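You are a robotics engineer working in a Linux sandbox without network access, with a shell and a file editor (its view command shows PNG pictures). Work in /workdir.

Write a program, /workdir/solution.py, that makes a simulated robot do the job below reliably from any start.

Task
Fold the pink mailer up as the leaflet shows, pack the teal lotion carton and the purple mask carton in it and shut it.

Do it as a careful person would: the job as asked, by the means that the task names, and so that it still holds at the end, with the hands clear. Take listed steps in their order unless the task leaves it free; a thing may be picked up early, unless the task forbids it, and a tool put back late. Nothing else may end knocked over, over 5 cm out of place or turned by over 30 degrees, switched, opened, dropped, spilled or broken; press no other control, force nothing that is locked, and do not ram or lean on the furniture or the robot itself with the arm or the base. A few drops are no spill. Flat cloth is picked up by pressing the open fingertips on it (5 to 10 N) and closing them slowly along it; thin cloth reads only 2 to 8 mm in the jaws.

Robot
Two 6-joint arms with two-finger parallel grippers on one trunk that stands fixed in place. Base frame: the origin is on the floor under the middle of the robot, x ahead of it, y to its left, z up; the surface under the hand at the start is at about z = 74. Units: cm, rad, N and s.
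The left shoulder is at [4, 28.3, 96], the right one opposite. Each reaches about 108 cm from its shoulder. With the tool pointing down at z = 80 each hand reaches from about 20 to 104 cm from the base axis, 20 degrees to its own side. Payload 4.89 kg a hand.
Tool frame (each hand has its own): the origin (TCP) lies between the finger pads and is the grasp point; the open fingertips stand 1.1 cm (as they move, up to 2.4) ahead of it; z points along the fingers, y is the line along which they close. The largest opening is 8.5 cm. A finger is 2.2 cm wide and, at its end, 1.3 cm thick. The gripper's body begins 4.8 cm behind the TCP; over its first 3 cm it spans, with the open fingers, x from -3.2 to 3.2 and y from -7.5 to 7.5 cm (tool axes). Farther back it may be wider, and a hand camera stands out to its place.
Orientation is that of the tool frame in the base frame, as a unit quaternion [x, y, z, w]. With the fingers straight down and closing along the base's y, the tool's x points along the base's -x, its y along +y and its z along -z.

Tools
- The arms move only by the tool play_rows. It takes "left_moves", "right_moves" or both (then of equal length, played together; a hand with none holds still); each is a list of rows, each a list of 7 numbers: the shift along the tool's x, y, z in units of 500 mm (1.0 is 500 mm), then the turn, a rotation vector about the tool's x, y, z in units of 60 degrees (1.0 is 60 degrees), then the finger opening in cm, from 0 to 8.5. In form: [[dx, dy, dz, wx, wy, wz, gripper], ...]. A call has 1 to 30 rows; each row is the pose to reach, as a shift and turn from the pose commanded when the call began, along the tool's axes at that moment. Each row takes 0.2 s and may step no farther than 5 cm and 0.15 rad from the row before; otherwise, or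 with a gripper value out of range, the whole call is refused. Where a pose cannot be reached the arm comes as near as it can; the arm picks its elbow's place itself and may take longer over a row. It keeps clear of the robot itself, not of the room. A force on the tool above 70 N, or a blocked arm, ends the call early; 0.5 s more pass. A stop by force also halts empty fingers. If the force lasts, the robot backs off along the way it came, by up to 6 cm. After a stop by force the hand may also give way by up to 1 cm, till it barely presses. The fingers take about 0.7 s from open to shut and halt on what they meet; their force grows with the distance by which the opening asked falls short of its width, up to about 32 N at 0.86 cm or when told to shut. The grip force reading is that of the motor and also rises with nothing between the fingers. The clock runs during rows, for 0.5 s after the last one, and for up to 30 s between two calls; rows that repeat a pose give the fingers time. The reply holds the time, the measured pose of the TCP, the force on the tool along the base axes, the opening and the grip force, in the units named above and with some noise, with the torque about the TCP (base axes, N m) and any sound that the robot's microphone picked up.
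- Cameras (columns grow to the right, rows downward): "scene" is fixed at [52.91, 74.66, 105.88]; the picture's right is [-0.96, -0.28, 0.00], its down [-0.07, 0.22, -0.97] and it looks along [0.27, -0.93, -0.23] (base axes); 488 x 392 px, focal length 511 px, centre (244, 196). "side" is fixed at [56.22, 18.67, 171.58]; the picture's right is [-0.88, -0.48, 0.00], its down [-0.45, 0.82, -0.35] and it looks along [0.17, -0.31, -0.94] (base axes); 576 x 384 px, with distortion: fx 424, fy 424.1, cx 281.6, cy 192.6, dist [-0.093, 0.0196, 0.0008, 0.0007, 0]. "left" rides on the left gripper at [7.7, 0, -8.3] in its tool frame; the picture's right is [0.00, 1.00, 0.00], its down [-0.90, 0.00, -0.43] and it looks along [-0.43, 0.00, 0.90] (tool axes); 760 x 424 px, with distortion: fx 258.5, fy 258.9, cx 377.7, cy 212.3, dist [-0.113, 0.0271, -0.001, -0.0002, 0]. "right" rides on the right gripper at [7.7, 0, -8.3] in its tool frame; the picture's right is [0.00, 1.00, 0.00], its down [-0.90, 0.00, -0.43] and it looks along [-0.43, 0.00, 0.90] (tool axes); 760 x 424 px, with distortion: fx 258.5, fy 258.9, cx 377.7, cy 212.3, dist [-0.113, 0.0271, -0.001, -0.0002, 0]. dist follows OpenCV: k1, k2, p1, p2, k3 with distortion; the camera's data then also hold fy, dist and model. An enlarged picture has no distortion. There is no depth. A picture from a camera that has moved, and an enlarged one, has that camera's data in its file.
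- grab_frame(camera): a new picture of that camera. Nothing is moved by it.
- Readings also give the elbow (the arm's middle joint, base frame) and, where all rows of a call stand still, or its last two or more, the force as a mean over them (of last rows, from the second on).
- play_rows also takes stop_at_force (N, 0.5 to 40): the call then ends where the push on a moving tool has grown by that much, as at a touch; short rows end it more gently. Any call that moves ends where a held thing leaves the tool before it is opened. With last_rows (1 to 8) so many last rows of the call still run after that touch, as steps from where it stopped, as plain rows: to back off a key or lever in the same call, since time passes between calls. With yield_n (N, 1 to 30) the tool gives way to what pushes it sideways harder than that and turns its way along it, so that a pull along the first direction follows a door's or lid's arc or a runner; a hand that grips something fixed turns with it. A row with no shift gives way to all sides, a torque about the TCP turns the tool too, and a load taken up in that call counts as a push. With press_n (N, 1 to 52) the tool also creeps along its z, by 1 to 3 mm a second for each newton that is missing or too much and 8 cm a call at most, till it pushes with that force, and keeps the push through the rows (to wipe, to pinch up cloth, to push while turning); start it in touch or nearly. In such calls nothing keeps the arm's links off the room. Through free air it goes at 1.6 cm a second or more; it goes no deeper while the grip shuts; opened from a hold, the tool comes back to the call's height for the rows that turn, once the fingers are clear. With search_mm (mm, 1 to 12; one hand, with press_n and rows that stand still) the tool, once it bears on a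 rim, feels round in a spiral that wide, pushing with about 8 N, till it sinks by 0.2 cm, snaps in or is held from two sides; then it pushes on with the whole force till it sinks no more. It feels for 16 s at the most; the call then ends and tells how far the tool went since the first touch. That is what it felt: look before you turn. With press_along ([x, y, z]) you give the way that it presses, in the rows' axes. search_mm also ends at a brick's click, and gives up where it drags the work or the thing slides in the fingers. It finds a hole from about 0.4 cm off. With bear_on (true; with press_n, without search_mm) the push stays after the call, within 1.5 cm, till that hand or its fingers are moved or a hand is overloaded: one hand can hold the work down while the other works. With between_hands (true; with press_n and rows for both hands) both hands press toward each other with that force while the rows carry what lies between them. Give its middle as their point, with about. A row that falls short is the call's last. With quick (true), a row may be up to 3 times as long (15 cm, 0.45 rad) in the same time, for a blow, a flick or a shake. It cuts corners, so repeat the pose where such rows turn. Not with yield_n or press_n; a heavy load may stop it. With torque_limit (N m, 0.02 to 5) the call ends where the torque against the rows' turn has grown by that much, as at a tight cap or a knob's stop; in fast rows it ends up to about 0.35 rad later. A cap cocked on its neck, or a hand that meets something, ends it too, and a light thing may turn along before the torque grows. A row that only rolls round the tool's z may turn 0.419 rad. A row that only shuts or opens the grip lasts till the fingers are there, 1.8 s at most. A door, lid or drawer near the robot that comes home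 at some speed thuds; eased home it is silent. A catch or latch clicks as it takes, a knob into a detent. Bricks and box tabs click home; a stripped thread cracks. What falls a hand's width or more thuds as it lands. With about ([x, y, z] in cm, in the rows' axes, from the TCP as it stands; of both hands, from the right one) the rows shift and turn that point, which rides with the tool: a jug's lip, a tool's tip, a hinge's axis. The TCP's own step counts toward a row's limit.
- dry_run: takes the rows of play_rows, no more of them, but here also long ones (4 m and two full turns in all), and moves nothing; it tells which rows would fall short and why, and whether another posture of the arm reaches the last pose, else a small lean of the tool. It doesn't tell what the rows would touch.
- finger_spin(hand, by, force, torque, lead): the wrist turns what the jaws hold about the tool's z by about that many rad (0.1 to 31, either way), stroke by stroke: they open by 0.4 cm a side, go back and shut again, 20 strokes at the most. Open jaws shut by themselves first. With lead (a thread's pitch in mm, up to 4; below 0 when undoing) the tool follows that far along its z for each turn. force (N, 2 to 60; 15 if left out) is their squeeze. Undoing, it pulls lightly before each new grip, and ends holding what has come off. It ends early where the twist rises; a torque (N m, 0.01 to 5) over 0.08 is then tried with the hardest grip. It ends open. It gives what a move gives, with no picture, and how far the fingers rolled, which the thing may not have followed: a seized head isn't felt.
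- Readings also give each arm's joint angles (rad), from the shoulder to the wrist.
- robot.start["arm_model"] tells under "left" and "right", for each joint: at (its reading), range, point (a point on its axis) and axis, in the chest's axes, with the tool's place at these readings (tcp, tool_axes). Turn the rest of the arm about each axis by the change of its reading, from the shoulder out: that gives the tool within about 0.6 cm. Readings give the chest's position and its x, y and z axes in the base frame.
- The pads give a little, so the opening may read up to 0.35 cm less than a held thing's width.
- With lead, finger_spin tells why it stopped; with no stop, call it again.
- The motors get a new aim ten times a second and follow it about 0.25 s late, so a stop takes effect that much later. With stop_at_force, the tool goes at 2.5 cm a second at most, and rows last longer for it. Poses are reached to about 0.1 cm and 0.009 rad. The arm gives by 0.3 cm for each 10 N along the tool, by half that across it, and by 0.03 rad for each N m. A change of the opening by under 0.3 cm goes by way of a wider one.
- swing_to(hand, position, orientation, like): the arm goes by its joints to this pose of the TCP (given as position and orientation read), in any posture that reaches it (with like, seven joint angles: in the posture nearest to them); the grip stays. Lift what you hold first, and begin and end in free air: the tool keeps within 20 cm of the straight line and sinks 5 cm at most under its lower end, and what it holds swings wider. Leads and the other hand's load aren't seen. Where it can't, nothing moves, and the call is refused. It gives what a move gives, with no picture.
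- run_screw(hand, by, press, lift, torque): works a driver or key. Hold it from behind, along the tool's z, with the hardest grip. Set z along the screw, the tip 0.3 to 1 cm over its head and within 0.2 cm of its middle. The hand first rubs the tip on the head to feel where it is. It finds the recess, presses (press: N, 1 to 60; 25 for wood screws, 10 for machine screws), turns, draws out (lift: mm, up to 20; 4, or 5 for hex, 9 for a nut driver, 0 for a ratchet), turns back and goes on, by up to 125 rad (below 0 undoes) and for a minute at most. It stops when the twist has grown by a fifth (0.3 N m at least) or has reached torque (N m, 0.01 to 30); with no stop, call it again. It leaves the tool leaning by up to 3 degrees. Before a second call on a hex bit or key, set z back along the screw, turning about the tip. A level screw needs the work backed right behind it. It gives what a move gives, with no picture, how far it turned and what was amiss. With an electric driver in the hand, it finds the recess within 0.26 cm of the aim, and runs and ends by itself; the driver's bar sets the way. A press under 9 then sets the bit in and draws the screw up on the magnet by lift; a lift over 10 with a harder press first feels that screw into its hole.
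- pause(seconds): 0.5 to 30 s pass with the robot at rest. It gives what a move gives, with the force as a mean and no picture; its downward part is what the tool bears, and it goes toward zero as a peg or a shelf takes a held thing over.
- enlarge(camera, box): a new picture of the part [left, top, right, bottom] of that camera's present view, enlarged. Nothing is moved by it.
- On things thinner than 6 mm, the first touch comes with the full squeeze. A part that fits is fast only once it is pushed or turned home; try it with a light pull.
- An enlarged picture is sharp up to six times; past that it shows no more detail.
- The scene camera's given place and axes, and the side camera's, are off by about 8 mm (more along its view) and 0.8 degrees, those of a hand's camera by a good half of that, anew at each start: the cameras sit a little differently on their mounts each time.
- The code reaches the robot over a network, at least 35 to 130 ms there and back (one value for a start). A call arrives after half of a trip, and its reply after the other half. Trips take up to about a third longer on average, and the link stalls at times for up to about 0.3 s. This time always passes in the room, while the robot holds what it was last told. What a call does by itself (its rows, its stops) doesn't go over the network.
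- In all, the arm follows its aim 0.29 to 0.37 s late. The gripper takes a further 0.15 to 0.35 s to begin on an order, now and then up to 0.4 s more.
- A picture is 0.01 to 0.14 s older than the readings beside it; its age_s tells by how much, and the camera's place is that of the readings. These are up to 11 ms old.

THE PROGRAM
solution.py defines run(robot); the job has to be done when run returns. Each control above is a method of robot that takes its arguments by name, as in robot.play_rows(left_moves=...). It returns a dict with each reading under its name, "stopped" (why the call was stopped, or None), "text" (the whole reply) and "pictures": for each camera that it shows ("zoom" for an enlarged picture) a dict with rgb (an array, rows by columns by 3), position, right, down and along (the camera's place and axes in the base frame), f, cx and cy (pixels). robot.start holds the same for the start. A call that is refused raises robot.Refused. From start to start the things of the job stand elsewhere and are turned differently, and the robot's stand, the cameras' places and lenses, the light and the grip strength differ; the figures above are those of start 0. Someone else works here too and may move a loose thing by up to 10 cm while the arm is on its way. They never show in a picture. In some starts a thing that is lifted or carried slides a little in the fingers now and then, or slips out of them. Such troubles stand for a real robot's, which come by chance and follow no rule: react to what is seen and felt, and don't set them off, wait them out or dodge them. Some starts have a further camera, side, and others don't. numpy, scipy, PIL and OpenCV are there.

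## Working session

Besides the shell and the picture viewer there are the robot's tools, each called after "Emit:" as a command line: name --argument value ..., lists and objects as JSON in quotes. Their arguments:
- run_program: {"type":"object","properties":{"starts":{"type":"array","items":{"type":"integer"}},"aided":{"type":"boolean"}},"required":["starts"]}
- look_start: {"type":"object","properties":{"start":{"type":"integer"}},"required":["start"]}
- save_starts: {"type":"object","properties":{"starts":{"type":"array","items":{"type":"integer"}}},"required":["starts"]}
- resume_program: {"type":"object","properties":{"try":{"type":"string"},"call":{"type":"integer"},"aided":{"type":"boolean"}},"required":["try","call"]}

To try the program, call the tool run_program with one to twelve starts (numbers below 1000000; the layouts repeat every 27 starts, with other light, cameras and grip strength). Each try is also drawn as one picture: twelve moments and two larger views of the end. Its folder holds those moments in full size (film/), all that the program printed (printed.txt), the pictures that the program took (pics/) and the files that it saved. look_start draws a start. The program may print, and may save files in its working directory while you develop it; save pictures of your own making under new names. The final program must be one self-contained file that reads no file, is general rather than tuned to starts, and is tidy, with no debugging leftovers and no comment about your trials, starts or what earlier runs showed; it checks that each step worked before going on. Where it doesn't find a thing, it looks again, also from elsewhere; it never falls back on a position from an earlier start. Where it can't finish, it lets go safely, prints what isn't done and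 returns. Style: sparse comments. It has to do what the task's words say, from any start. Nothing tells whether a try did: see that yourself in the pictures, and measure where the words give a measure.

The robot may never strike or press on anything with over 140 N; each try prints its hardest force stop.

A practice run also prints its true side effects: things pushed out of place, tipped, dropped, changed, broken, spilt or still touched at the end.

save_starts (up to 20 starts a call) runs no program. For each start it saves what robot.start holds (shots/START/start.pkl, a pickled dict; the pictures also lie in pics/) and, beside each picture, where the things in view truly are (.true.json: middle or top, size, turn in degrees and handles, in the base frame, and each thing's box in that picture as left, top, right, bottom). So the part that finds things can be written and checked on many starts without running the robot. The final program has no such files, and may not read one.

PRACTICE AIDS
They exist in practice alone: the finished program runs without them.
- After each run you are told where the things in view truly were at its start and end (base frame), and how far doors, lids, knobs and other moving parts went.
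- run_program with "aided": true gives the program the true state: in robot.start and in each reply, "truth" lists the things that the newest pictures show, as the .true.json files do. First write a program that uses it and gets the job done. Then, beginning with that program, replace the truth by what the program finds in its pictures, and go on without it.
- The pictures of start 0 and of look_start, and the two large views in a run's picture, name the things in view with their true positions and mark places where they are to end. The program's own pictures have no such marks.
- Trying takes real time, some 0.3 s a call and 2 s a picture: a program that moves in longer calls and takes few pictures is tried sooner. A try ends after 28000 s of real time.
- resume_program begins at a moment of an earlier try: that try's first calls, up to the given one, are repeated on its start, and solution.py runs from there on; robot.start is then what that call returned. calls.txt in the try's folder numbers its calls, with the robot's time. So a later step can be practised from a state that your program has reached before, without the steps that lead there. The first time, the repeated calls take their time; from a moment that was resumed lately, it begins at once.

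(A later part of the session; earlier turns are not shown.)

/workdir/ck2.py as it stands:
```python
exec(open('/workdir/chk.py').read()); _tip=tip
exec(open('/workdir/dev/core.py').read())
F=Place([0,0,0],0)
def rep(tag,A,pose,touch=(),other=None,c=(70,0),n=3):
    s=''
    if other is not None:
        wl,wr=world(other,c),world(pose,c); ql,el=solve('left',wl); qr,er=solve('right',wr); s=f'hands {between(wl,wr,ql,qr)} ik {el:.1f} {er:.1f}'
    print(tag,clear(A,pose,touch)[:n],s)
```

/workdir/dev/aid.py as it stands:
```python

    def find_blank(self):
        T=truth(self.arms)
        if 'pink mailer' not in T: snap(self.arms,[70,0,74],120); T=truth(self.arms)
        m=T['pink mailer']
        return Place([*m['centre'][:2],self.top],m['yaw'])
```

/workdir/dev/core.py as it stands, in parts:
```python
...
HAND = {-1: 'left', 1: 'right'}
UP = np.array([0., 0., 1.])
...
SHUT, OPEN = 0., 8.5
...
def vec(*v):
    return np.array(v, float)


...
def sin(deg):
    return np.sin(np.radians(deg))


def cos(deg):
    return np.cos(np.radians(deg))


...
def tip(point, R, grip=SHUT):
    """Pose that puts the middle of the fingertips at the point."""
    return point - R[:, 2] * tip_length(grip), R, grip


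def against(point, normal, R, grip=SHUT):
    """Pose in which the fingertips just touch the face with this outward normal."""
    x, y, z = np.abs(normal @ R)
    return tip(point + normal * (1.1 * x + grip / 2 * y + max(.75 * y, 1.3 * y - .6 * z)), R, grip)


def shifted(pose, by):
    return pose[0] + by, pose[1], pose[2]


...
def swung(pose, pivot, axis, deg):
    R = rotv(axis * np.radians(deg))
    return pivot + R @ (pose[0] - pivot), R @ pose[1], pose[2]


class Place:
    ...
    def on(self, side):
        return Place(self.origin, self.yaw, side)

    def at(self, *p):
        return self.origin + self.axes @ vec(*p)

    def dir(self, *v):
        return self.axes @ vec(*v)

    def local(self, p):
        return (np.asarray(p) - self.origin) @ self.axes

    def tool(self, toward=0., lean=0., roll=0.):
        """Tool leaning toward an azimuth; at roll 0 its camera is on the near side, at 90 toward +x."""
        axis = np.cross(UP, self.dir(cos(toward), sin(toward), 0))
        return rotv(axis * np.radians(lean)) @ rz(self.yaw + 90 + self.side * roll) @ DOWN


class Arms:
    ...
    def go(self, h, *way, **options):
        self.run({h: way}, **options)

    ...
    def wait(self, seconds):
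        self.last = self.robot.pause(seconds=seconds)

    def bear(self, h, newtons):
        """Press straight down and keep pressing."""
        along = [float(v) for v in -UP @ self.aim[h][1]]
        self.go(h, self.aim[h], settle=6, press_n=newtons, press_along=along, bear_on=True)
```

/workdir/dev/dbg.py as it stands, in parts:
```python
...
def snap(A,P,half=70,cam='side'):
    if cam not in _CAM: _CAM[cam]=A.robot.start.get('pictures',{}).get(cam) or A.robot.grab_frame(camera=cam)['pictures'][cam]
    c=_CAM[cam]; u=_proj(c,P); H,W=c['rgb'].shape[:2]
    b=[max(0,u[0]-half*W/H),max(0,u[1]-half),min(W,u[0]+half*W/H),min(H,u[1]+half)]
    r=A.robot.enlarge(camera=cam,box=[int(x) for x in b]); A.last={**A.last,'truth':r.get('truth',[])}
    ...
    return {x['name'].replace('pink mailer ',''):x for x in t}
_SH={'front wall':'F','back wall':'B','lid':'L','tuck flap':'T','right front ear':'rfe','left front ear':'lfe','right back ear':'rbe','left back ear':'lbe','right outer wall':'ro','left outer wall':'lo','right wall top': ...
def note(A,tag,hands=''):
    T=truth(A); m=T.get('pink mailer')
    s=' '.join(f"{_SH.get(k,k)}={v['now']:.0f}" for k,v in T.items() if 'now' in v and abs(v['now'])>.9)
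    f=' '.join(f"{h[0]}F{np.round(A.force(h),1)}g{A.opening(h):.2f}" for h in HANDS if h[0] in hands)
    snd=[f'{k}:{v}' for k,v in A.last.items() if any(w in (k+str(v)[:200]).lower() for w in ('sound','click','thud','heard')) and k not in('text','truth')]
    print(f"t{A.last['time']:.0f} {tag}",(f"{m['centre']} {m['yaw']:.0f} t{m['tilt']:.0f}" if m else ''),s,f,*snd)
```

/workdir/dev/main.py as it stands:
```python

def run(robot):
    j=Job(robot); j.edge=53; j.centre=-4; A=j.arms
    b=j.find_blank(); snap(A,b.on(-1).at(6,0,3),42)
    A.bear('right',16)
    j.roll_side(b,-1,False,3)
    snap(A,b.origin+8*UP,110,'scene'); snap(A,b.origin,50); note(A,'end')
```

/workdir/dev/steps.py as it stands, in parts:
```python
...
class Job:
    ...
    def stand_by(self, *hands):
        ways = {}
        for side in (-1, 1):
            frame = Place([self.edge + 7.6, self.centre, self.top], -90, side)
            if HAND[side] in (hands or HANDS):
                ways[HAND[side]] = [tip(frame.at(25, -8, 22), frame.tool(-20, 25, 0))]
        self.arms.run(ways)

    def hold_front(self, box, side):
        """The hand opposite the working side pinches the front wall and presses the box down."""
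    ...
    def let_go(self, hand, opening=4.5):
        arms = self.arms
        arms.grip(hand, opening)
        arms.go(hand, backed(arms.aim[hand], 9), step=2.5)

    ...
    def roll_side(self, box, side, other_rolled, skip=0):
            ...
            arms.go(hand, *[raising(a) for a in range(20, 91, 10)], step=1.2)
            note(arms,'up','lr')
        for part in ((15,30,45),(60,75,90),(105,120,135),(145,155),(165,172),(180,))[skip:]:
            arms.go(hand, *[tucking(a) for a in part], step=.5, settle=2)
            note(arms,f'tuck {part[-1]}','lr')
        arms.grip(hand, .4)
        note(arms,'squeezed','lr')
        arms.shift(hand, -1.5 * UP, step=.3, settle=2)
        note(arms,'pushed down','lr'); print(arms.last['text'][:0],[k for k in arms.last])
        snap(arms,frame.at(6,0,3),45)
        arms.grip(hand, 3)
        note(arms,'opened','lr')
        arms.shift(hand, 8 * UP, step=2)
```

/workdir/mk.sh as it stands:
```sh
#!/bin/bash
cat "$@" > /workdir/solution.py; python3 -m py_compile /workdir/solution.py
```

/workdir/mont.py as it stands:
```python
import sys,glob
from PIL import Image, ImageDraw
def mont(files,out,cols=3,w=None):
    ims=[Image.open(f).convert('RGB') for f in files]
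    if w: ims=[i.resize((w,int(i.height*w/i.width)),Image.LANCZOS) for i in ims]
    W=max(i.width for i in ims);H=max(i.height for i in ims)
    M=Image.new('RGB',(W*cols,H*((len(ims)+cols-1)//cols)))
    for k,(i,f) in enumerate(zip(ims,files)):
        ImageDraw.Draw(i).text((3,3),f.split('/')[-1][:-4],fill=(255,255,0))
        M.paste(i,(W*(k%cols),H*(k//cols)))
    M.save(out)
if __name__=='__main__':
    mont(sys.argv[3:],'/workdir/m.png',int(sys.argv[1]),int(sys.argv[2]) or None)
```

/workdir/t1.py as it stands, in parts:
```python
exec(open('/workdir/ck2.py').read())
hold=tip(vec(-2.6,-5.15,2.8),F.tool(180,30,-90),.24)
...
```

```bash
cd /workdir
cat > t2.py <<'E'
exec(open('/workdir/ck2.py').read())
B=dict(front=88,back=88,fear=90,bear=90,out=90,top=85,**{'in':95})
def holdfront(f): return swung(tip(f.at(-2.7,-5.15,2.8),f.tool(180,30,-90),.25),vec(0,-5.15,.12),vec(1,0,0),2)
H=holdfront(F)
def push(a,r=3.4):
    n=F.dir(sin(a),cos(a),0); p=F.at(7.7+r*cos(a),5.4-r*sin(a),11)+n*.12
    t,l,ro=(np.interp(a,[0,20,60,100,150],v) for v in ([0,0,-25,-60,-85],[50,46,34,26,28],[90,90,60,25,0]))
    return against(p,n,F.tool(t,l,ro))
for a in (-15,0,20,40,60,80,100,120,140,160,175):
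    rep(f'wing {a}',{**B,'wingR':max(a,0),'wingL':100},push(a),('wingR',),H)
print('holder on top')
L=F.on(-1)
def top(g=5,lean=18): return tip(L.at(9.45,-1.2,6.3+.5*sin(lean)),L.tool(0,lean,90),g)
for lid,tk in ((0,0),(0,50),(0,95),(20,60),(40,80),(58,110),(90,90)):
    rep(f'top {lid} {tk}',{**B,'wing':92,'lid':lid,'tuck':tk},top(),('topL','outL','inL'))
print('flap pinch')
for a in (0,25,50,75,95,105):
    p=swung(tip(F.at(1.5,5.7,18.4),F.tool(0,0,90),.25),F.at(0,5.7,16.2),F.dir(1,0,0),a)
    rep(f'pinch {a}',{**B,'wing':100,'tuck':a},p,('tuck',),top())
E
python3 t2.py
```

```text
wing -15 [(0.9, 'link-wingR'), (2.5, 'pad-lid'), (4.8, 'fing-tuck')] hands 15.0 ik 0.0 0.0
wing 0 [(0.9, 'link-wingR'), (2.6, 'pad-lid'), (4.9, 'pad-outR')] hands 15.2 ik 0.0 0.0
wing 20 [(1.3, 'link-wingR'), (2.8, 'pad-lid'), (5.1, 'pad-outR')] hands 15.1 ik 0.0 0.0
wing 40 [(1.4, 'link-wingR'), (2.8, 'pad-lid'), (5.0, 'pad-outR')] hands 14.6 ik 0.0 0.0
wing 60 [(1.4, 'link-wingR'), (2.7, 'pad-lid'), (4.7, 'pad-outR')] hands 12.3 ik 0.0 0.0
wing 80 [(1.4, 'link-wingR'), (2.7, 'pad-lid'), (4.3, 'pad-outR')] hands 9.1 ik 0.0 0.0
wing 100 [(1.3, 'link-wingR'), (2.7, 'pad-lid'), (4.2, 'link-tuck')] hands 6.6 ik 0.0 0.0
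wing 120 [(1.5, 'link-wingR'), (2.6, 'pad-lid'), (4.0, 'link-tuck')] hands 4.8 ik 0.0 0.0
wing 140 [(1.7, 'link-wingR'), (2.3, 'pad-lid'), (3.7, 'link-tuck')] hands 2.8 ik 0.0 0.0
wing 160 [(1.4, 'pad-lid'), (1.8, 'link-wingR'), (3.0, 'link-tuck')] hands 2.7 ik 0.0 0.0
wing 175 [(0.6, 'pad-lid'), (1.7, 'link-wingR'), (2.1, 'link-tuck')] hands 3.1 ik 0.0 0.0
holder on top
top 0 0 [(0.6, 'pad-fearL'), (1.0, 'fing-wingL'), (1.0, 'pad-bearL')] 
top 0 50 [(0.6, 'pad-fearL'), (1.0, 'fing-wingL'), (1.0, 'pad-bearL')] 
top 0 95 [(0.6, 'pad-fearL'), (1.0, 'fing-wingL'), (1.0, 'pad-bearL')] 
top 20 60 [(0.6, 'pad-fearL'), (0.7, 'pad-wingL'), (1.0, 'pad-bearL')] 
top 40 80 [(0.6, 'pad-fearL'), (0.7, 'pad-wingL'), (1.0, 'pad-bearL')] 
top 58 110 [(0.6, 'pad-fearL'), (0.6, 'pad-wingL'), (0.9, 'fing-lid')] 
top 90 90 [(0.6, 'pad-fearL'), (0.6, 'pad-lid'), (0.6, 'pad-wingL')] 
flap pinch
pinch 0 [(0.7, 'link-tuck'), (2.1, 'pad-lid'), (5.7, 'pad-wingR')] hands 8.7 ik 0.0 0.0
pinch 25 [(0.7, 'link-tuck'), (2.1, 'pad-lid'), (5.4, 'pad-wingR')] hands 7.4 ik 0.0 0.0
pinch 50 [(0.7, 'link-tuck'), (2.1, 'pad-lid'), (5.0, 'fing-wingR')] hands 5.6 ik 0.0 0.0
pinch 75 [(0.7, 'link-tuck'), (2.1, 'pad-lid'), (4.5, 'link-wingR')] hands 5.6 ik 0.0 0.0
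pinch 95 [(0.7, 'link-tuck'), (1.4, 'coup-front'), (2.0, 'pad-lid')] hands 5.5 ik 0.0 0.0
pinch 105 [(-0.8, 'coup-front'), (0.7, 'link-tuck'), (1.7, 'pad-lid')] hands 5.3 ik 0.0 0.0
```

```bash
cd /workdir; python3 - <<'E'
s=open('dev/steps.py').read()
s+='''
    def fold_wing(self, box, side):
        arms, frame, hand = self.arms, box.on(side), HAND[side]

        def push(angle, radius=3.4):
            normal = frame.dir(sin(angle), cos(angle), 0)
            point = frame.at(7.7 + radius * cos(angle), 5.4 - radius * sin(angle), 10.8) + normal * .12
            toward, lean, roll = (np.interp(angle, [0, 20, 60, 100, 150], v) for v in
                                  ([0, 0, -25, -60, -85], [50, 46, 34, 26, 28], [90, 90, 60, 25, 0]))
            return against(point, normal, frame.tool(toward, lean, roll))

        start = shifted(push(0), frame.dir(0, 2.2, 0))
        outside = shifted(start, frame.dir(5, 0, 2))
        arms.go(hand, shifted(outside, frame.dir(3, -4, 4)), outside, start, step=2.5)
        for part in np.linspace(0, 180, 16).reshape(4,4):
            arms.go(hand, *[push(a) for a in part], step=.8)
            note(arms,f'wing {part[-1]}','lr')
        arms.wait(4)
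        note(arms,'wing held','lr')
        out = shifted(push(85), frame.dir(2, 0, 0))
        arms.go(hand, *[push(a) for a in (160, 140, 120, 100, 85)], out, shifted(out, frame.dir(4, -3, 5)), step=1.2)
        note(arms,'wing free','lr')

    def hold_top(self, box, side):
        """Two fingertips press on a side wall's outer edge, clear of the lid."""
        arms, frame, hand = self.arms, box.on(side), HAND[side]
        pose = tip(frame.at(9.45, -1.2, 6.2), frame.tool(0, 18, 90), 5)
        arms.go(hand, shifted(pose, frame.dir(4, 0, 8)), shifted(pose, .8 * UP), step=2.5, settle=1)
        arms.bear(hand, 20)
        note(arms,'top held','lr')

    def fold_flap(self, box, side):
        arms, frame, hand = self.arms, box.on(side), HAND[side]
        pinch = tip(frame.at(1.5, 5.2, 18.4), frame.tool(0, 0, 90), 7)
        arms.go(hand, shifted(pinch, frame.dir(8, -4, 8)), shifted(pinch, 6 * UP), pinch, step=2.5, settle=1)
        print('flap pinch', arms.grip(hand, SHUT))
        way = [swung(arms.aim[hand], frame.at(0, 5.2, 16.2), box.dir(1, 0, 0), a) for a in np.linspace(0, 96, 13)]
        for part in (way[:5],way[5:9],way[9:]):
            arms.go(hand, *part, turn=.1)
            note(arms,'flap','lr')
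        arms.wait(8)
        note(arms,'flap held','lr')
        arms.go(hand, *way[:6:-1], turn=.1)
        self.let_go(hand, 5)
        note(arms,'flap free','lr')

    def shut_lid(self, box, side):
        arms, frame, hand = self.arms, box.on(side), HAND[side]

        def jaws(lid, flap=None, lean=0.):
            """One fingertip on the lid behind the flap's crease, the other on the flap or wide open."""
            crease = vec(5.3 - 9.96 * sin(lid), 6.22 + 9.96 * cos(lid))
            back, grip = crease + vec(2.4 * sin(lid) + .12 * cos(lid), .12 * sin(lid) - 2.4 * cos(lid)), OPEN
            if flap is not None:
                a = lid + flap
                span = back - crease - vec(.12 * cos(a) - 3.4 * sin(a), .12 * sin(a) + 3.4 * cos(a))
                lean, grip = np.degrees(np.arctan2(span[1], span[0])), np.linalg.norm(span)
            return tip(frame.at(0, *(back - grip / 2 * vec(cos(lean), sin(lean)))), frame.tool(-90, lean, 90), grip)

        start = jaws(-10, lean=-10)
        arms.go(hand, shifted(arms.aim[hand], 6 * UP), shifted(start, 9 * UP), start, step=2.5)
        arms.go(hand, *[jaws(a, lean=-12) for a in range(0, 51, 10)], step=.8)
        note(arms,'lid 50','lr'); snap(arms,box.origin+8*UP,110,'scene')
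        for part in ((45,60,75),(90,100,110)):
            arms.go(hand, *[jaws(50, a) for a in part], step=.5, turn=.07, settle=1)
            note(arms,f'flap {part[-1]}','lr')
        snap(arms,box.origin+8*UP,110,'scene')
        arms.go(hand, jaws(55, 110), jaws(60, 110), jaws(65, 108), step=.5, turn=.07, settle=1)
        note(arms,'entered','lr'); snap(arms,box.origin+8*UP,110,'scene')
        arms.go(hand, jaws(66, lean=20), *[jaws(a, lean=10) for a in (72, 80, 86, 91)], step=.5, turn=.07)
        note(arms,'shut','lr')
        arms.wait(10)
        note(arms,'shut held','lr')
        arms.go(hand, shifted(arms.aim[hand], 2 * UP), shifted(arms.aim[hand], 10 * UP), step=1)
        note(arms,'lid free','lr')
'''
s=s.replace("; print(arms.last['text'][:0],[k for k in arms.last])","")
open('dev/steps.py','w').write(s)
s=open('dev/dbg.py').read()
s=s.replace("'left inner wall':'li'","'left inner wall':'li','left lid wing':'lw','right lid wing':'rw'")
open('dev/dbg.py','w').write(s)
open('dev/main.py','w').write('''
def run(robot):
    j=Job(robot); j.edge=53; j.centre=-4; A=j.arms
    j.let_go('right'); j.stand_by()
    snap(A,[62,-4,77],50); b=j.find_blank()
    j.hold_front(b,1); b=j.find_blank(); snap(A,b.on(1).at(6,0,3),42)
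    j.roll_side(b,1,True)
    j.stand_by('right')
    snap(A,b.origin+8*UP,110,'scene'); b=j.find_blank()
    j.fold_wing(b,1)
    j.let_go('left'); j.stand_by()
    snap(A,b.origin+8*UP,110,'scene'); b=j.find_blank()
    j.hold_front(b,-1); j.fold_wing(b,-1)
    j.let_go('right'); j.stand_by()
    snap(A,b.origin+8*UP,110,'scene'); snap(A,b.origin,50); note(A,'end')
''')
E
./mk.sh dev/core.py dev/dbg.py dev/steps.py dev/aid.py dev/main.py; tail -5 runs/027_start5/calls.txt
```

```text
88 265.1 s play_rows
89 266.6 s play_rows
90 266.7 s grab_frame
91 266.8 s enlarge
92 266.9 s enlarge
```

Emit:
resume_program --try "runs/027_start5" --call 89 --aided true

```text
start 5: the program ran to its end; ended at 389 s after 56 calls; force stops 0; side effects: none; picture: runs/028_start5/film.png
truly, at the start (base frame, cm): pink mailer middle [76.1, -19.8, 74.1], turned 76.0 degrees; teal lotion carton middle [84.9, 19.5, 74.9], turned -20.0 degrees; pink mailer inside top [75.7, -19.7, 74.3], turned 76.0 degrees; purple mask carton middle [84.9, -42.8, 74.9], turned -107.0 degrees; pink mailer right lid wing middle [62.6, -6.3, 74.1], turned to 0.0 degrees (shut 90.0, open 0.0); pink mailer right back ear middle [70.8, -7.5, 74.1], turned to 0.0 degrees (shut 90.0, open 0.0); pink mailer right inner wall middle [80.5, -1.8, 74.1], turned to -0.0 degrees (shut 90.0, open 0.0); pink mailer right wall top middle [79.7, -5.0, 74.1], turned to -0.0 degrees (shut 90.0, open 0.0); pink mailer left lid wing middle [58.0, -25.6, 74.1], turned to 0.0 degrees (shut 90.0, open 0.0); pink mailer tuck flap middle [52.9, -14.2, 74.1], turned to -0.0 degrees (shut 90.0, open 0.0); pink mailer lid middle [60.3, -16.0, 74.1], turned to -0.0 degrees (shut 90.0, open 0.0); pink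 mailer right outer wall middle [78.9, -8.3, 74.1], turned to -0.0 degrees (shut 90.0, open 0.0); pink mailer left back ear middle [65.7, -28.4, 74.1], turned to 0.0 degrees (shut 90.0, open 0.0); pink mailer back wall middle [68.1, -17.9, 74.1], turned to -0.0 degrees (shut 90.0, open 0.0); pink mailer left inner wall middle [71.7, -37.9, 74.1], turned to -0.0 degrees (shut 90.0, open 0.0); pink mailer left wall top middle [72.5, -34.7, 74.1], turned to -0.0 degrees (shut 90.0, open 0.0)
truly, at the end (base frame, cm): pink mailer middle [61.7, -3.7, 74.1], turned -88.0 degrees; teal lotion carton middle [84.9, 19.5, 74.9], turned -20.0 degrees; pink mailer inside top [62.1, -3.7, 74.3], turned -88.0 degrees; purple mask carton middle [84.9, -42.8, 74.9], turned -107.0 degrees; pink mailer left lid wing middle [64.4, 5.1, 85.2], turned to 62.9 degrees (shut 90.0, open 0.0); pink mailer right lid wing middle [65.1, -12.5, 85.2], turned to 59.3 degrees (shut 90.0, open 0.0); pink mailer left wall top middle [61.4, 4.8, 80.3], turned to 81.8 degrees (shut 90.0, open 0.0); pink mailer right wall top middle [62.0, -12.3, 80.3], turned to 83.4 degrees (shut 90.0, open 0.0); pink mailer left front ear middle [58.6, 4.7, 77.0], turned to 89.5 degrees (shut 90.0, open 0.0); pink mailer left outer wall middle [61.4, 5.1, 77.2], turned to 89.6 degrees (shut 90.0, open 0.0); pink mailer right front ear middle [59.2, -12.4, 77.0], turned to 89.5 degrees (shut 90.0, open 0.0); pink mailer left inner wall middle [61.4, 4.4, 77.4], turned to 97.5 degrees (shut 90.0, open 0.0); pink mailer right outer wall middle [62.0, -12.6, 77.2], turned to 89.6 degrees (shut 90.0, open 0.0); pink mailer right inner wall middle [62.0, -11.9, 77.4], turned to 95.9 degrees (shut 90.0, open 0.0); pink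 mailer tuck flap middle [66.6, -3.6, 92.9], turned to 0.4 degrees (shut 90.0, open 0.0); pink mailer right back ear middle [64.9, -12.1, 77.0], turned to 89.5 degrees (shut 90.0, open 0.0)
truly, parts that move: pink mailer right lid wing turns from 90 (shut) to 0 (open) degrees: 0 at the start, 0 to 128.8 on the way, 59.3 at the end; pink mailer right back ear turns from 90 (shut) to 0 (open) degrees: 0 at the start, 0 to 90 on the way, 89.5 at the end; pink mailer right inner wall turns from 90 (shut) to 0 (open) degrees: -0 at the start, -0 to 101.1 on the way, 95.9 at the end; pink mailer right wall top turns from 90 (shut) to 0 (open) degrees: -0 at the start, -0 to 99 on the way, 83.4 at the end; pink mailer left lid wing turns from 90 (shut) to 0 (open) degrees: 0 at the start, 0 to 133.2 on the way, 62.9 at the end; pink mailer tuck flap turns from 90 (shut) to 0 (open) degrees: -0 at the start, -0 to 0.5 on the way, 0.4 at the end; pink mailer lid turns from 90 (shut) to 0 (open) degrees: -0 at the start, -0.8 to 8 on the way, -0.7 at the end; pink mailer right outer wall turns from 90 (shut) to 0 (open) degrees: -0 at the start, -0 to 90.4 on the way, 89.6 at the end
n [62.3, -3.9, 74.1] -88 t0 rt=83 ri=98 ro=90 rfe=90 F=86 rbe=90 lfe=89 li=98 lt=82 lo=90 B=87 lF[ 0.3 -1.6 15.7]g0.28 rF[-3.5 -0.2 20.7]g0.96
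t316 opened [62.3, -3.9, 74.1] -88 t0 rt=83 ri=96 ro=90 rfe=89 F=86 rbe=89 lfe=89 li=98 lt=82 lo=90 lbe=89 lF[-0.5 -1.3 16.8]g0.28 rF[ 0.4  0.  -0.1]g2.97
t327 wing 36.0 [62.2, -3.9, 74.4] -88 t3 rw=14 F=89 lfe=89 li=98 lt=82 lo=90 rt=83 rbe=89 ro=90 B=90 ri=96 rfe=89 lF[-2.1 -1.8 14.5]g0.28 rF[ 2.4 -0.8 -0.1]g0.00
t329 wing 84.0 [62.2, -3.8, 74.6] -88 t5 rw=65 F=91 lfe=90 rt=83 li=98 lt=82 lo=90 rbe=90 ro=90 ri=96 rfe=90 B=91 lF[-1.5  0.8 18.1]g0.28 rF[ 1.9 -4.1 -0.1]g0.00
t332 wing 132.0 [62.5, -3.1, 74.6] -84 t5 rw=113 F=91 lfe=90 rt=83 li=98 lt=82 lo=90 L=4 ri=96 ro=90 rbe=90 rfe=90 lF[-2.5 11.4 15.8]g0.33 rF[  4.3 -15.2   0.1]g0.00
t334 wing 180.0 [62.9, -2.1, 74.4] -76 t2 rw=129 F=91 lfe=90 rt=83 li=98 lt=82 lo=90 L=7 ri=96 ro=90 rbe=89 lF[ 6.4 15.  16.5]g0.71 rF[ -0.3 -13.2  -1. ]g0.00
t339 wing held [62.8, -2.1, 74.4] -76 t2 rw=128 F=91 lfe=90 rt=83 li=98 lt=82 lo=90 L=7 ri=96 ro=90 rbe=89 rfe=90 lF[ 4.5 14.  16.9]g0.71 rF[  0.4 -12.5  -0.6]g0.00
t343 wing free [62.1, -3.5, 74.5] -87 t4 F=91 lfe=90 li=98 lt=82 lo=90 rw=59 B=91 rfe=90 ri=96 rt=83 ro=90 lF[-3.4  2.3 16.7]g0.32 rF[-0.8 -0.1  0. ]g0.00
pinch 0.28
t359 held [61.9, -3.6, 74.5] -87 t4 F=91 rfe=90 ri=96 rt=83 ro=90 rbe=90 B=91 rw=59 lfe=90 li=98 lt=82 lF[ 0.2 -0.2 -0.1]g0.00 rF[-3.  -0.1 13.6]g0.28
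t366 wing 36.0 [61.9, -3.6, 74.6] -87 t5 lw=16 F=91 rfe=90 ri=96 rt=83 ro=90 lt=82 rbe=90 lo=90 li=98 B=91 rw=59 lF[1.8 2.  0.5]g0.00 rF[-2.8 -0.5 14.2]g0.28
t368 wing 84.0 [62.0, -3.7, 74.5] -87 t4 lw=74 F=91 rfe=90 lt=82 ri=96 rt=83 ro=90 lo=90 li=98 rbe=90 lfe=90 B=91 lF[3.  7.5 1.4]g0.00 rF[-1.8 -2.  11.9]g0.31
t370 wing 132.0 [62.3, -4.2, 74.5] -90 t4 lw=117 F=91 lt=82 rfe=90 ri=96 rt=83 ro=90 li=98 lo=90 rbe=90 lfe=90 lF[ 3.2 13.7  0.3]g0.00 rF[ -1.2 -10.1  12.2]g0.39
t373 wing 180.0 [62.8, -5.0, 74.4] -98 t2 lw=133 F=91 rfe=90 lt=82 ri=96 rt=83 ro=90 L=8 li=98 lo=90 rbe=89 lfe=90 lF[-1.9 11.5 -0.8]g0.00 rF[  6.6 -13.1  15.5]g0.69
t377 wing held [62.7, -5.0, 74.4] -98 t2 lw=132 F=91 rfe=90 lt=82 ri=96 rt=83 ro=90 L=8 li=98 lo=90 rbe=89 lfe=90 lF[-1.4 11.1 -2.1]g0.00 rF[  5.  -12.2  14.6]g0.69
t382 wing free [62.0, -3.7, 74.5] -88 t4 F=91 rfe=90 ri=96 rt=83 ro=90 rbe=90 lw=63 B=91 rw=59 lfe=90 li=98 lF[ 0.5 -0.4  0.3]g0.00 rF[-2.  -3.7 15.3]g0.30
t388 end [61.7, -3.7, 74.1] -88 t0 lw=63 rw=59 lt=82 rt=83 lfe=90 lo=90 rfe=90 li=98 ro=90 ri=96 rbe=90
```

```bash
cd /workdir; head -16 runs/028_start5/printed.txt | cut -c1-190; ls runs/028_start5/film; cat runs/028_start5/calls.txt | tail -58 | tr '\n' ';'
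```

```text
pinch 0.29
t282 held [62.2, -3.9, 74.2] -88 t0 F=87 lfe=89 li=98 lt=82 lo=90 lbe=89 B=87 rfe=88 L=1 lw=1 rbe=85 lF[-2.  -1.  12.7]g0.29 rF[-0.2  0.2 -0.1]g0.02
t287 tilted [62.2, -3.6, 75.5] -88 t9 F=87 lfe=89 li=98 lt=82 lo=90 ri=1 B=87 rt=1 rfe=88 L=1 lw=1 rbe=85 lF[ 1.5 -2.8 11.6]g0.29 rF[-0.1  0.2  0.5]g0.02
t292 down [62.2, -3.7, 74.2] -88 t0 ri=7 F=87 lfe=89 rt=8 li=98 lt=82 lo=90 ro=13 B=87 rfe=88 L=1 rbe=85 lF[-2.4  3.7 15.5]g0.29 rF[ 0.1 -0.9 -0.3]g0.02
t295 up [62.3, -3.7, 74.2] -88 t0 F=87 ri=5 rt=6 lfe=89 li=98 lt=82 lo=90 ro=87 rfe=89 rbe=89 B=87 lF[-0.3  2.6 13.8]g0.29 rF[-0.3 -0.5 -0.3]g5.50
t298 tuck 45 [62.3, -3.7, 74.2] -88 t0 rt=38 ri=13 F=86 lfe=89 ro=90 rfe=90 li=98 lt=82 lo=90 rbe=90 B=87 lF[-1.4  2.8 15.1]g0.29 rF[-0.3 -1.9  0.8]g5.50
t302 tuck 90 [62.3, -3.7, 74.1] -88 t0 rt=89 ri=10 F=86 ro=90 rfe=89 lfe=89 rbe=89 li=98 lt=82 lo=90 B=87 lF[-1.4  0.8 15.1]g0.29 rF[0.2 0.3 1.5]g5.05
t304 tuck 135 [62.3, -3.7, 74.1] -88 t0 rt=99 ri=39 ro=90 rfe=90 F=86 rbe=90 lfe=89 li=98 lt=82 lo=90 B=87 lF[-1.3  0.6 14.7]g0.29 rF[0.1 1.  1.8]g3.92
t306 tuck 155 [62.3, -3.7, 74.1] -88 t0 ri=58 ro=90 rt=99 rfe=90 F=86 rbe=90 lfe=89 li=98 lt=82 lo=90 B=87 lF[-1.1  0.7 14.7]g0.29 rF[-0.1  0.9  1.3]g2.76
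t307 tuck 172 [62.3, -3.9, 74.2] -88 t0 ri=81 rt=85 ro=89 rfe=89 F=86 rbe=89 lfe=89 li=98 lt=82 lo=90 B=87 lF[ 1.1 -2.7 16.5]g0.29 rF[-1.3  5.6  0.4]g1.94
t310 tuck 180 [62.3, -3.9, 74.2] -88 t0 rt=81 ri=99 ro=90 rfe=89 F=86 rbe=89 lfe=89 li=98 lt=82 lo=90 B=87 lF[ 1.7 -1.5 15.5]g0.30 rF[ 0.  -0.1 -2.5]g0.99 heard:click
t312 squeezed [62.3, -3.9, 74.2] -88 t1 rt=81 ri=99 ro=90 rfe=90 F=86 rbe=90 lfe=89 li=98 lt=82 lo=90 B=87 lF[ 0.5 -1.9 16.5]g0.30 rF[ 0.  -0.3  0. ]g0.96
t314 pushed down [62.3, -3.9, 74.1] -88 t0 rt=83 ri=98 ro=90 rfe=90 F=86 rbe=90 lfe=89 li=98 lt=82 lo=90 B=87 lF[ 0.3 -1.6 15.7]g0.28 rF[-3.5 -0.2 20.7]g0.96
t316 opened [62.3, -3.9, 74.1] -88 t0 rt=83 ri=96 ro=90 rfe=89 F=86 rbe=89 lfe=89 li=98 lt=82 lo=90 lbe=89 lF[-0.5 -1.3 16.8]g0.28 rF[ 0.4  0.  -0.1]g2.97
t327 wing 36.0 [62.2, -3.9, 74.4] -88 t3 rw=14 F=89 lfe=89 li=98 lt=82 lo=90 rt=83 rbe=89 ro=90 B=90 ri=96 rfe=89 lF[-2.1 -1.8 14.5]g0.28 rF[ 2.4 -0.8 -0.1]g0.00
t329 wing 84.0 [62.2, -3.8, 74.6] -88 t5 rw=65 F=91 lfe=90 rt=83 li=98 lt=82 lo=90 rbe=90 ro=90 ri=96 rfe=90 B=91 lF[-1.5  0.8 18.1]g0.28 rF[ 1.9 -4.1 -0.1]g0.00
00_250s.png
01_263s.png
02_279s.png
03_279s.png
04_295s.png
05_312s.png
06_320s.png
07_339s.png
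08_357s.png
09_357s.png
10_377s.png
11_389s.png
88 265.1 s play_rows;89 266.6 s play_rows;90 268.1 s play_rows;91 269.6 s play_rows;92 273.8 s play_rows;93 273.8 s grab_frame;94 273.9 s enlarge;95 278.7 s play_rows;96 280.4 s play_rows;97 282.5 s play_rows;98 282.6 s enlarge;99 284.9 s play_rows;100 286.6 s play_rows;101 288.1 s play_rows;102 289.6 s play_rows;103 291.7 s play_rows;104 295.4 s play_rows;105 298.5 s play_rows;106 302.0 s play_rows;107 304.3 s play_rows;108 305.8 s play_rows;109 307.3 s play_rows;110 309.1 s play_rows;111 310.2 s play_rows;112 311.7 s play_rows;113 313.8 s play_rows;114 313.9 s enlarge;115 316.2 s play_rows;116 317.7 s play_rows;117 319.8 s play_rows;118 319.9 s grab_frame;119 320.0 s enlarge;120 324.8 s play_rows;121 327.1 s play_rows;122 329.4 s play_rows;123 331.7 s play_rows;124 334.0 s play_rows;125 338.6 s pause;126 343.1 s play_rows;127 344.8 s play_rows;128 346.3 s play_rows;129 349.6 s play_rows;130 349.7 s enlarge;131 354.6 s play_rows;132 356.6 s play_rows;133 358.6 s play_rows;134 363.4 s play_rows;135 365.7 s play_rows;136 368.0 s play_rows;137 370.3 s play_rows;138 372.6 s play_rows;139 377.2 s pause;140 381.7 s play_rows;141 383.4 s play_rows;142 384.9 s play_rows;143 388.4 s play_rows;144 388.5 s enlarge;145 388.6 s enlarge;
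```

View /workdir/runs/028_start5/film.png

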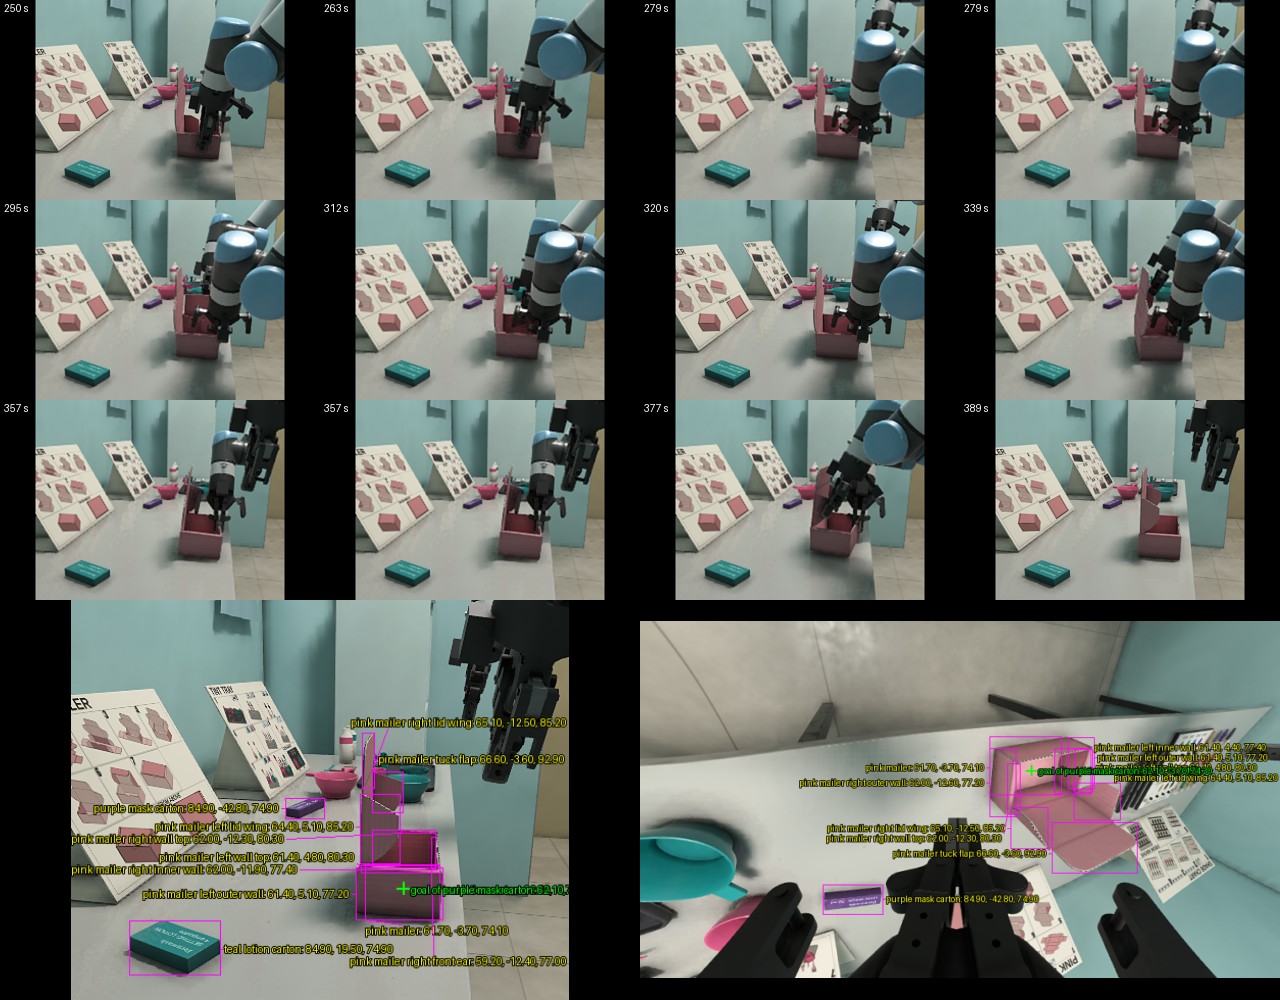

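```bash
cd /workdir; python3 - <<'E'
from PIL import Image
a=[Image.open(f'runs/028_start5/film/{n}.png') for n in ('07_339s','10_377s')]
print(a[0].size)
W,H=a[0].size
M=Image.new('RGB',(1400,800))
for i,im in enumerate(a): M.paste(im.crop((int(W*.5),int(H*.25),int(W*.9),int(H*.85))).resize((660,795),Image.LANCZOS),(700*i,0))
M.save('m.png')
E
```

```text
(640, 400)
```

View /workdir/m.png

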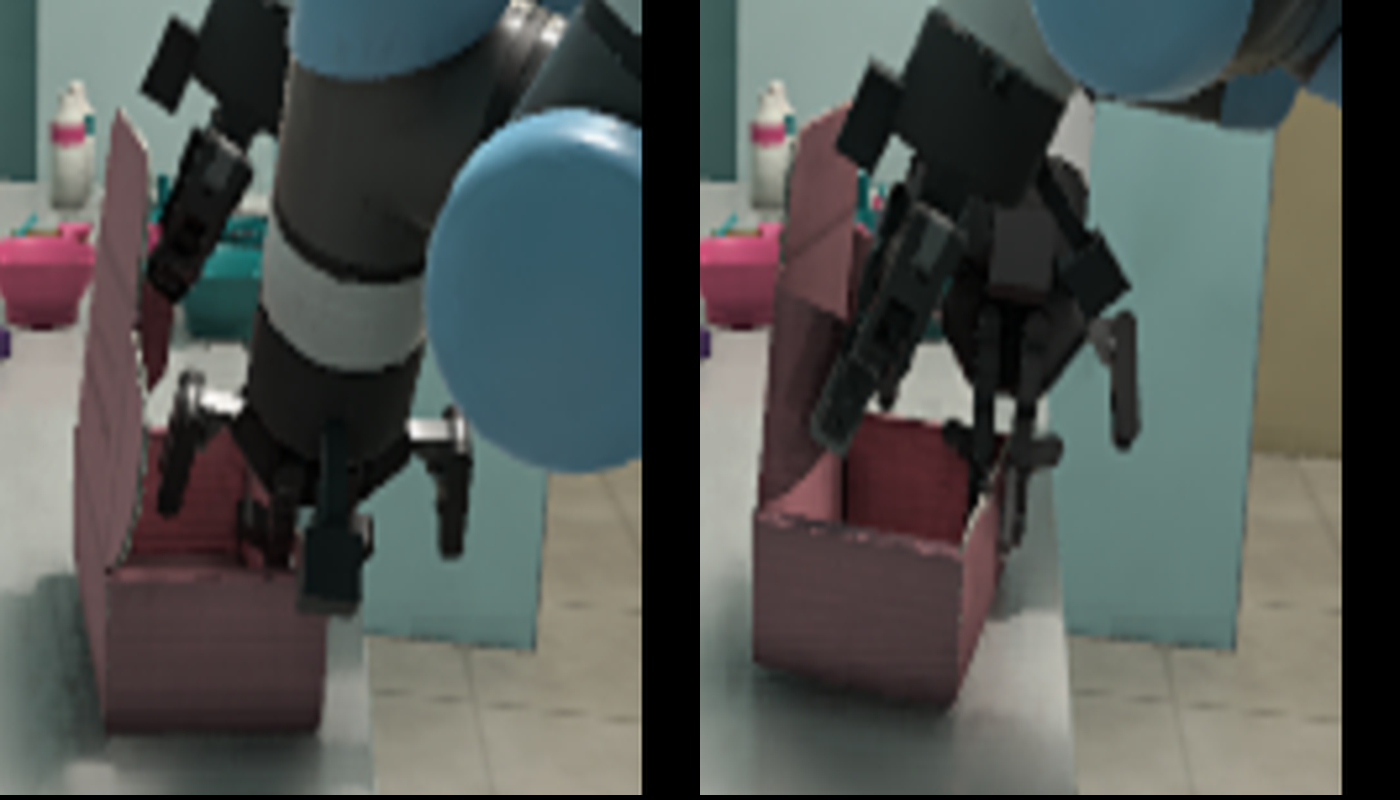

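```bash
cd /workdir; python3 - <<'E'
s=open('dev/steps.py').read()
s=s.replace('''        for part in np.linspace(0, 180, 16).reshape(4,4):
            arms.go(hand, *[push(a) for a in part], step=.8)
            note(arms,f'wing {part[-1]}','lr')
''','''        for part in np.linspace(0, 132, 12).reshape(6,2):
            arms.go(hand, *[push(a) for a in part], step=.8, settle=2)
            note(arms,f'wing {part[-1]}','lr'); print('   M',arms.last[hand+'_moment'],frame.local(arms.pose(hand)[0]+2.39*arms.pose(hand)[1][:,2]))
            if part[-1]>50: snap(arms,frame.at(7,3,11),42,'scene'); arms.robot.grab_frame(camera=hand)
        return
''')
open('dev/steps.py','w').write(s)
open('dev/main.py','w').write('''
def run(robot):
    j=Job(robot); j.edge=53; j.centre=-4; A=j.arms
    snap(A,[62,-4,77],50); b=j.find_blank()
    A.bear('left',16)
    j.fold_wing(b,1)
''')
E
./mk.sh dev/core.py dev/dbg.py dev/steps.py dev/aid.py dev/main.py
```

```text
(no output)
```

Emit:
resume_program --try "runs/028_start5" --call 117 --aided true

```text
start 5: the program ran to its end; ended at 339 s after 19 calls; force stops 0; side effects: care box front is still touched; care box right dust is still touched; picture: runs/029_start5/film.png
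truly, at the start (base frame, cm): pink mailer middle [76.1, -19.8, 74.1], turned 76.0 degrees; teal lotion carton middle [84.9, 19.5, 74.9], turned -20.0 degrees; pink mailer inside top [75.7, -19.7, 74.3], turned 76.0 degrees; purple mask carton middle [84.9, -42.8, 74.9], turned -107.0 degrees; pink mailer right lid wing middle [62.6, -6.3, 74.1], turned to 0.0 degrees (shut 90.0, open 0.0); pink mailer right back ear middle [70.8, -7.5, 74.1], turned to 0.0 degrees (shut 90.0, open 0.0); pink mailer right inner wall middle [80.5, -1.8, 74.1], turned to -0.0 degrees (shut 90.0, open 0.0); pink mailer right wall top middle [79.7, -5.0, 74.1], turned to -0.0 degrees (shut 90.0, open 0.0); pink mailer left lid wing middle [58.0, -25.6, 74.1], turned to 0.0 degrees (shut 90.0, open 0.0); pink mailer tuck flap middle [52.9, -14.2, 74.1], turned to -0.0 degrees (shut 90.0, open 0.0); pink mailer lid middle [60.3, -16.0, 74.1], turned to -0.0 degrees (shut 90.0, open 0.0); pink mailer right outer wall middle [78.9, -8.3, 74.1], turned to -0.0 degrees (shut 90.0, open 0.0); pink mailer left back ear middle [65.7, -28.4, 74.1], turned to 0.0 degrees (shut 90.0, open 0.0); pink mailer back wall middle [68.1, -17.9, 74.1], turned to -0.0 degrees (shut 90.0, open 0.0); pink mailer left inner wall middle [71.7, -37.9, 74.1], turned to -0.0 degrees (shut 90.0, open 0.0); pink mailer left wall top middle [72.5, -34.7, 74.1], turned to -0.0 degrees (shut 90.0, open 0.0)
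truly, at the end (base frame, cm): pink mailer middle [62.5, -3.1, 74.6], turned -84.0 degrees; teal lotion carton middle [84.9, 19.5, 74.9], turned -20.0 degrees; pink mailer inside top [62.8, -3.0, 74.8], turned -84.0 degrees; purple mask carton middle [84.9, -42.8, 74.9], turned -107.0 degrees; pink mailer right lid wing middle [64.7, -9.6, 85.7], turned to 114.0 degrees (shut 90.0, open 0.0); pink mailer front wall middle [57.2, -3.6, 77.2], turned to 91.3 degrees (shut 90.0, open 0.0); pink mailer left front ear middle [58.5, 5.1, 77.2], turned to 89.5 degrees (shut 90.0, open 0.0); pink mailer right wall top middle [62.8, -11.6, 80.8], turned to 84.0 degrees (shut 90.0, open 0.0); pink mailer left inner wall middle [61.4, 5.0, 77.8], turned to 97.7 degrees (shut 90.0, open 0.0); pink mailer left wall top middle [61.1, 5.4, 80.7], turned to 81.5 degrees (shut 90.0, open 0.0); pink mailer left outer wall middle [61.3, 5.7, 77.6], turned to 89.6 degrees (shut 90.0, open 0.0); pink mailer lid middle [66.0, -2.6, 86.0], turned to 4.7 degrees (shut 90.0, open 0.0); pink mailer right inner wall middle [63.0, -11.2, 77.8], turned to 95.3 degrees (shut 90.0, open 0.0); pink mailer right outer wall middle [63.1, -11.9, 77.7], turned to 89.6 degrees (shut 90.0, open 0.0); pink mailer right back ear middle [65.9, -11.2, 77.7], turned to 89.5 degrees (shut 90.0, open 0.0); pink mailer right front ear middle [60.3, -11.8, 77.3], turned to 89.5 degrees (shut 90.0, open 0.0)
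truly, parts that move: pink mailer right lid wing turns from 90 (shut) to 0 (open) degrees: 0 at the start, 0 to 114 on the way, 114 at the end; pink mailer right back ear turns from 90 (shut) to 0 (open) degrees: 0 at the start, 0 to 90 on the way, 89.5 at the end; pink mailer right inner wall turns from 90 (shut) to 0 (open) degrees: -0 at the start, -0 to 100.3 on the way, 95.3 at the end; pink mailer right wall top turns from 90 (shut) to 0 (open) degrees: -0 at the start, -0 to 99.1 on the way, 84 at the end; pink mailer left lid wing turns from 90 (shut) to 0 (open) degrees: 0 at the start, 0 to 1.3 on the way, 1.3 at the end; pink mailer tuck flap turns from 90 (shut) to 0 (open) degrees: -0 at the start, -0 to 0.5 on the way, 0.5 at the end; pink mailer lid turns from 90 (shut) to 0 (open) degrees: -0 at the start, -0 to 4.7 on the way, 4.7 at the end; pink mailer right outer wall turns from 90 (shut) to 0 (open) degrees: -0 at the start, -0 to 90.4 on the way, 89.6 at the end
t329 wing 12.0 [62.3, -3.8, 74.2] -88 t1 rw=8 F=87 lfe=89 li=98 lt=82 lo=90 rt=84 lbe=89 rbe=89 B=88 ro=90 ri=95 lF[ 0.   1.6 16.5]g0.28 rF[ 1.  -0.2  0.1]g0.00
   M [-0.02, -0.02, 0.02] [11.3   5.91 10.66]
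t331 wing 36.0 [62.2, -3.8, 74.4] -88 t3 rw=15 F=90 lfe=90 li=98 lt=82 lo=90 rt=84 lbe=90 rbe=90 ro=90 ri=95 B=91 lF[-0.3  1.3 16.5]g0.28 rF[ 1.3 -0.9  0.5]g0.00
   M [-0.01, -0.03, 0.02] [11.3   4.46 10.63]
t333 wing 60.0 [62.2, -3.8, 74.6] -88 t5 rw=35 F=91 lfe=90 li=98 lt=82 lo=90 rt=84 lbe=90 rbe=90 ro=90 ri=95 B=91 lF[-1.2  1.4 16.5]g0.32 rF[ 1.2 -1.8 -0.4]g0.00
   M [-0.05, -0.01, 0.0] [10.68  3.11 10.62]
t335 wing 84.0 [62.2, -3.8, 74.6] -88 t5 rw=67 F=91 lfe=90 rt=84 li=98 lt=82 lo=90 lbe=90 rbe=90 ro=90 ri=95 rfe=90 lF[-1.4  2.5 16.4]g0.29 rF[ 2.7 -6.2 -0.1]g0.00
   M [-0.12, -0.07, -0.13] [ 9.78  2.13 10.7 ]
t337 wing 108.0 [62.2, -3.5, 74.6] -87 t5 rw=94 F=91 lfe=90 rt=84 li=98 lt=82 lo=90 ri=95 ro=90 lbe=90 rbe=90 L=2 lF[-3.6  6.2 15.3]g0.32 rF[  5.1 -11.1   0.5]g0.00
   M [-0.28, -0.25, -0.4] [ 8.55  1.69 10.71]
t339 wing 132.0 [62.5, -3.1, 74.6] -84 t5 rw=114 F=91 lfe=90 rt=84 li=98 lt=82 lo=90 L=5 ri=95 ro=90 rbe=90 rfe=90 lF[-3.5 12.3 15.3]g0.35 rF[  5.7 -16.1  -0.2]g0.00
   M [-0.44, -0.17, -0.55] [ 7.15  1.94 10.68]
```

```bash
cd /workdir; ls runs/029_start5/pics/ | grep png | tr '\n' ' '; python3 mont.py 4 380 $(ls runs/029_start5/pics/*zoom.png | tail -4) $(ls runs/029_start5/pics/*right.png | tail -4)
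```

```text
156_side.png 157_zoom.png 164_scene.png 165_zoom.png 166_right.png 168_zoom.png 169_right.png 171_zoom.png 172_right.png 174_zoom.png 175_right.png 
```

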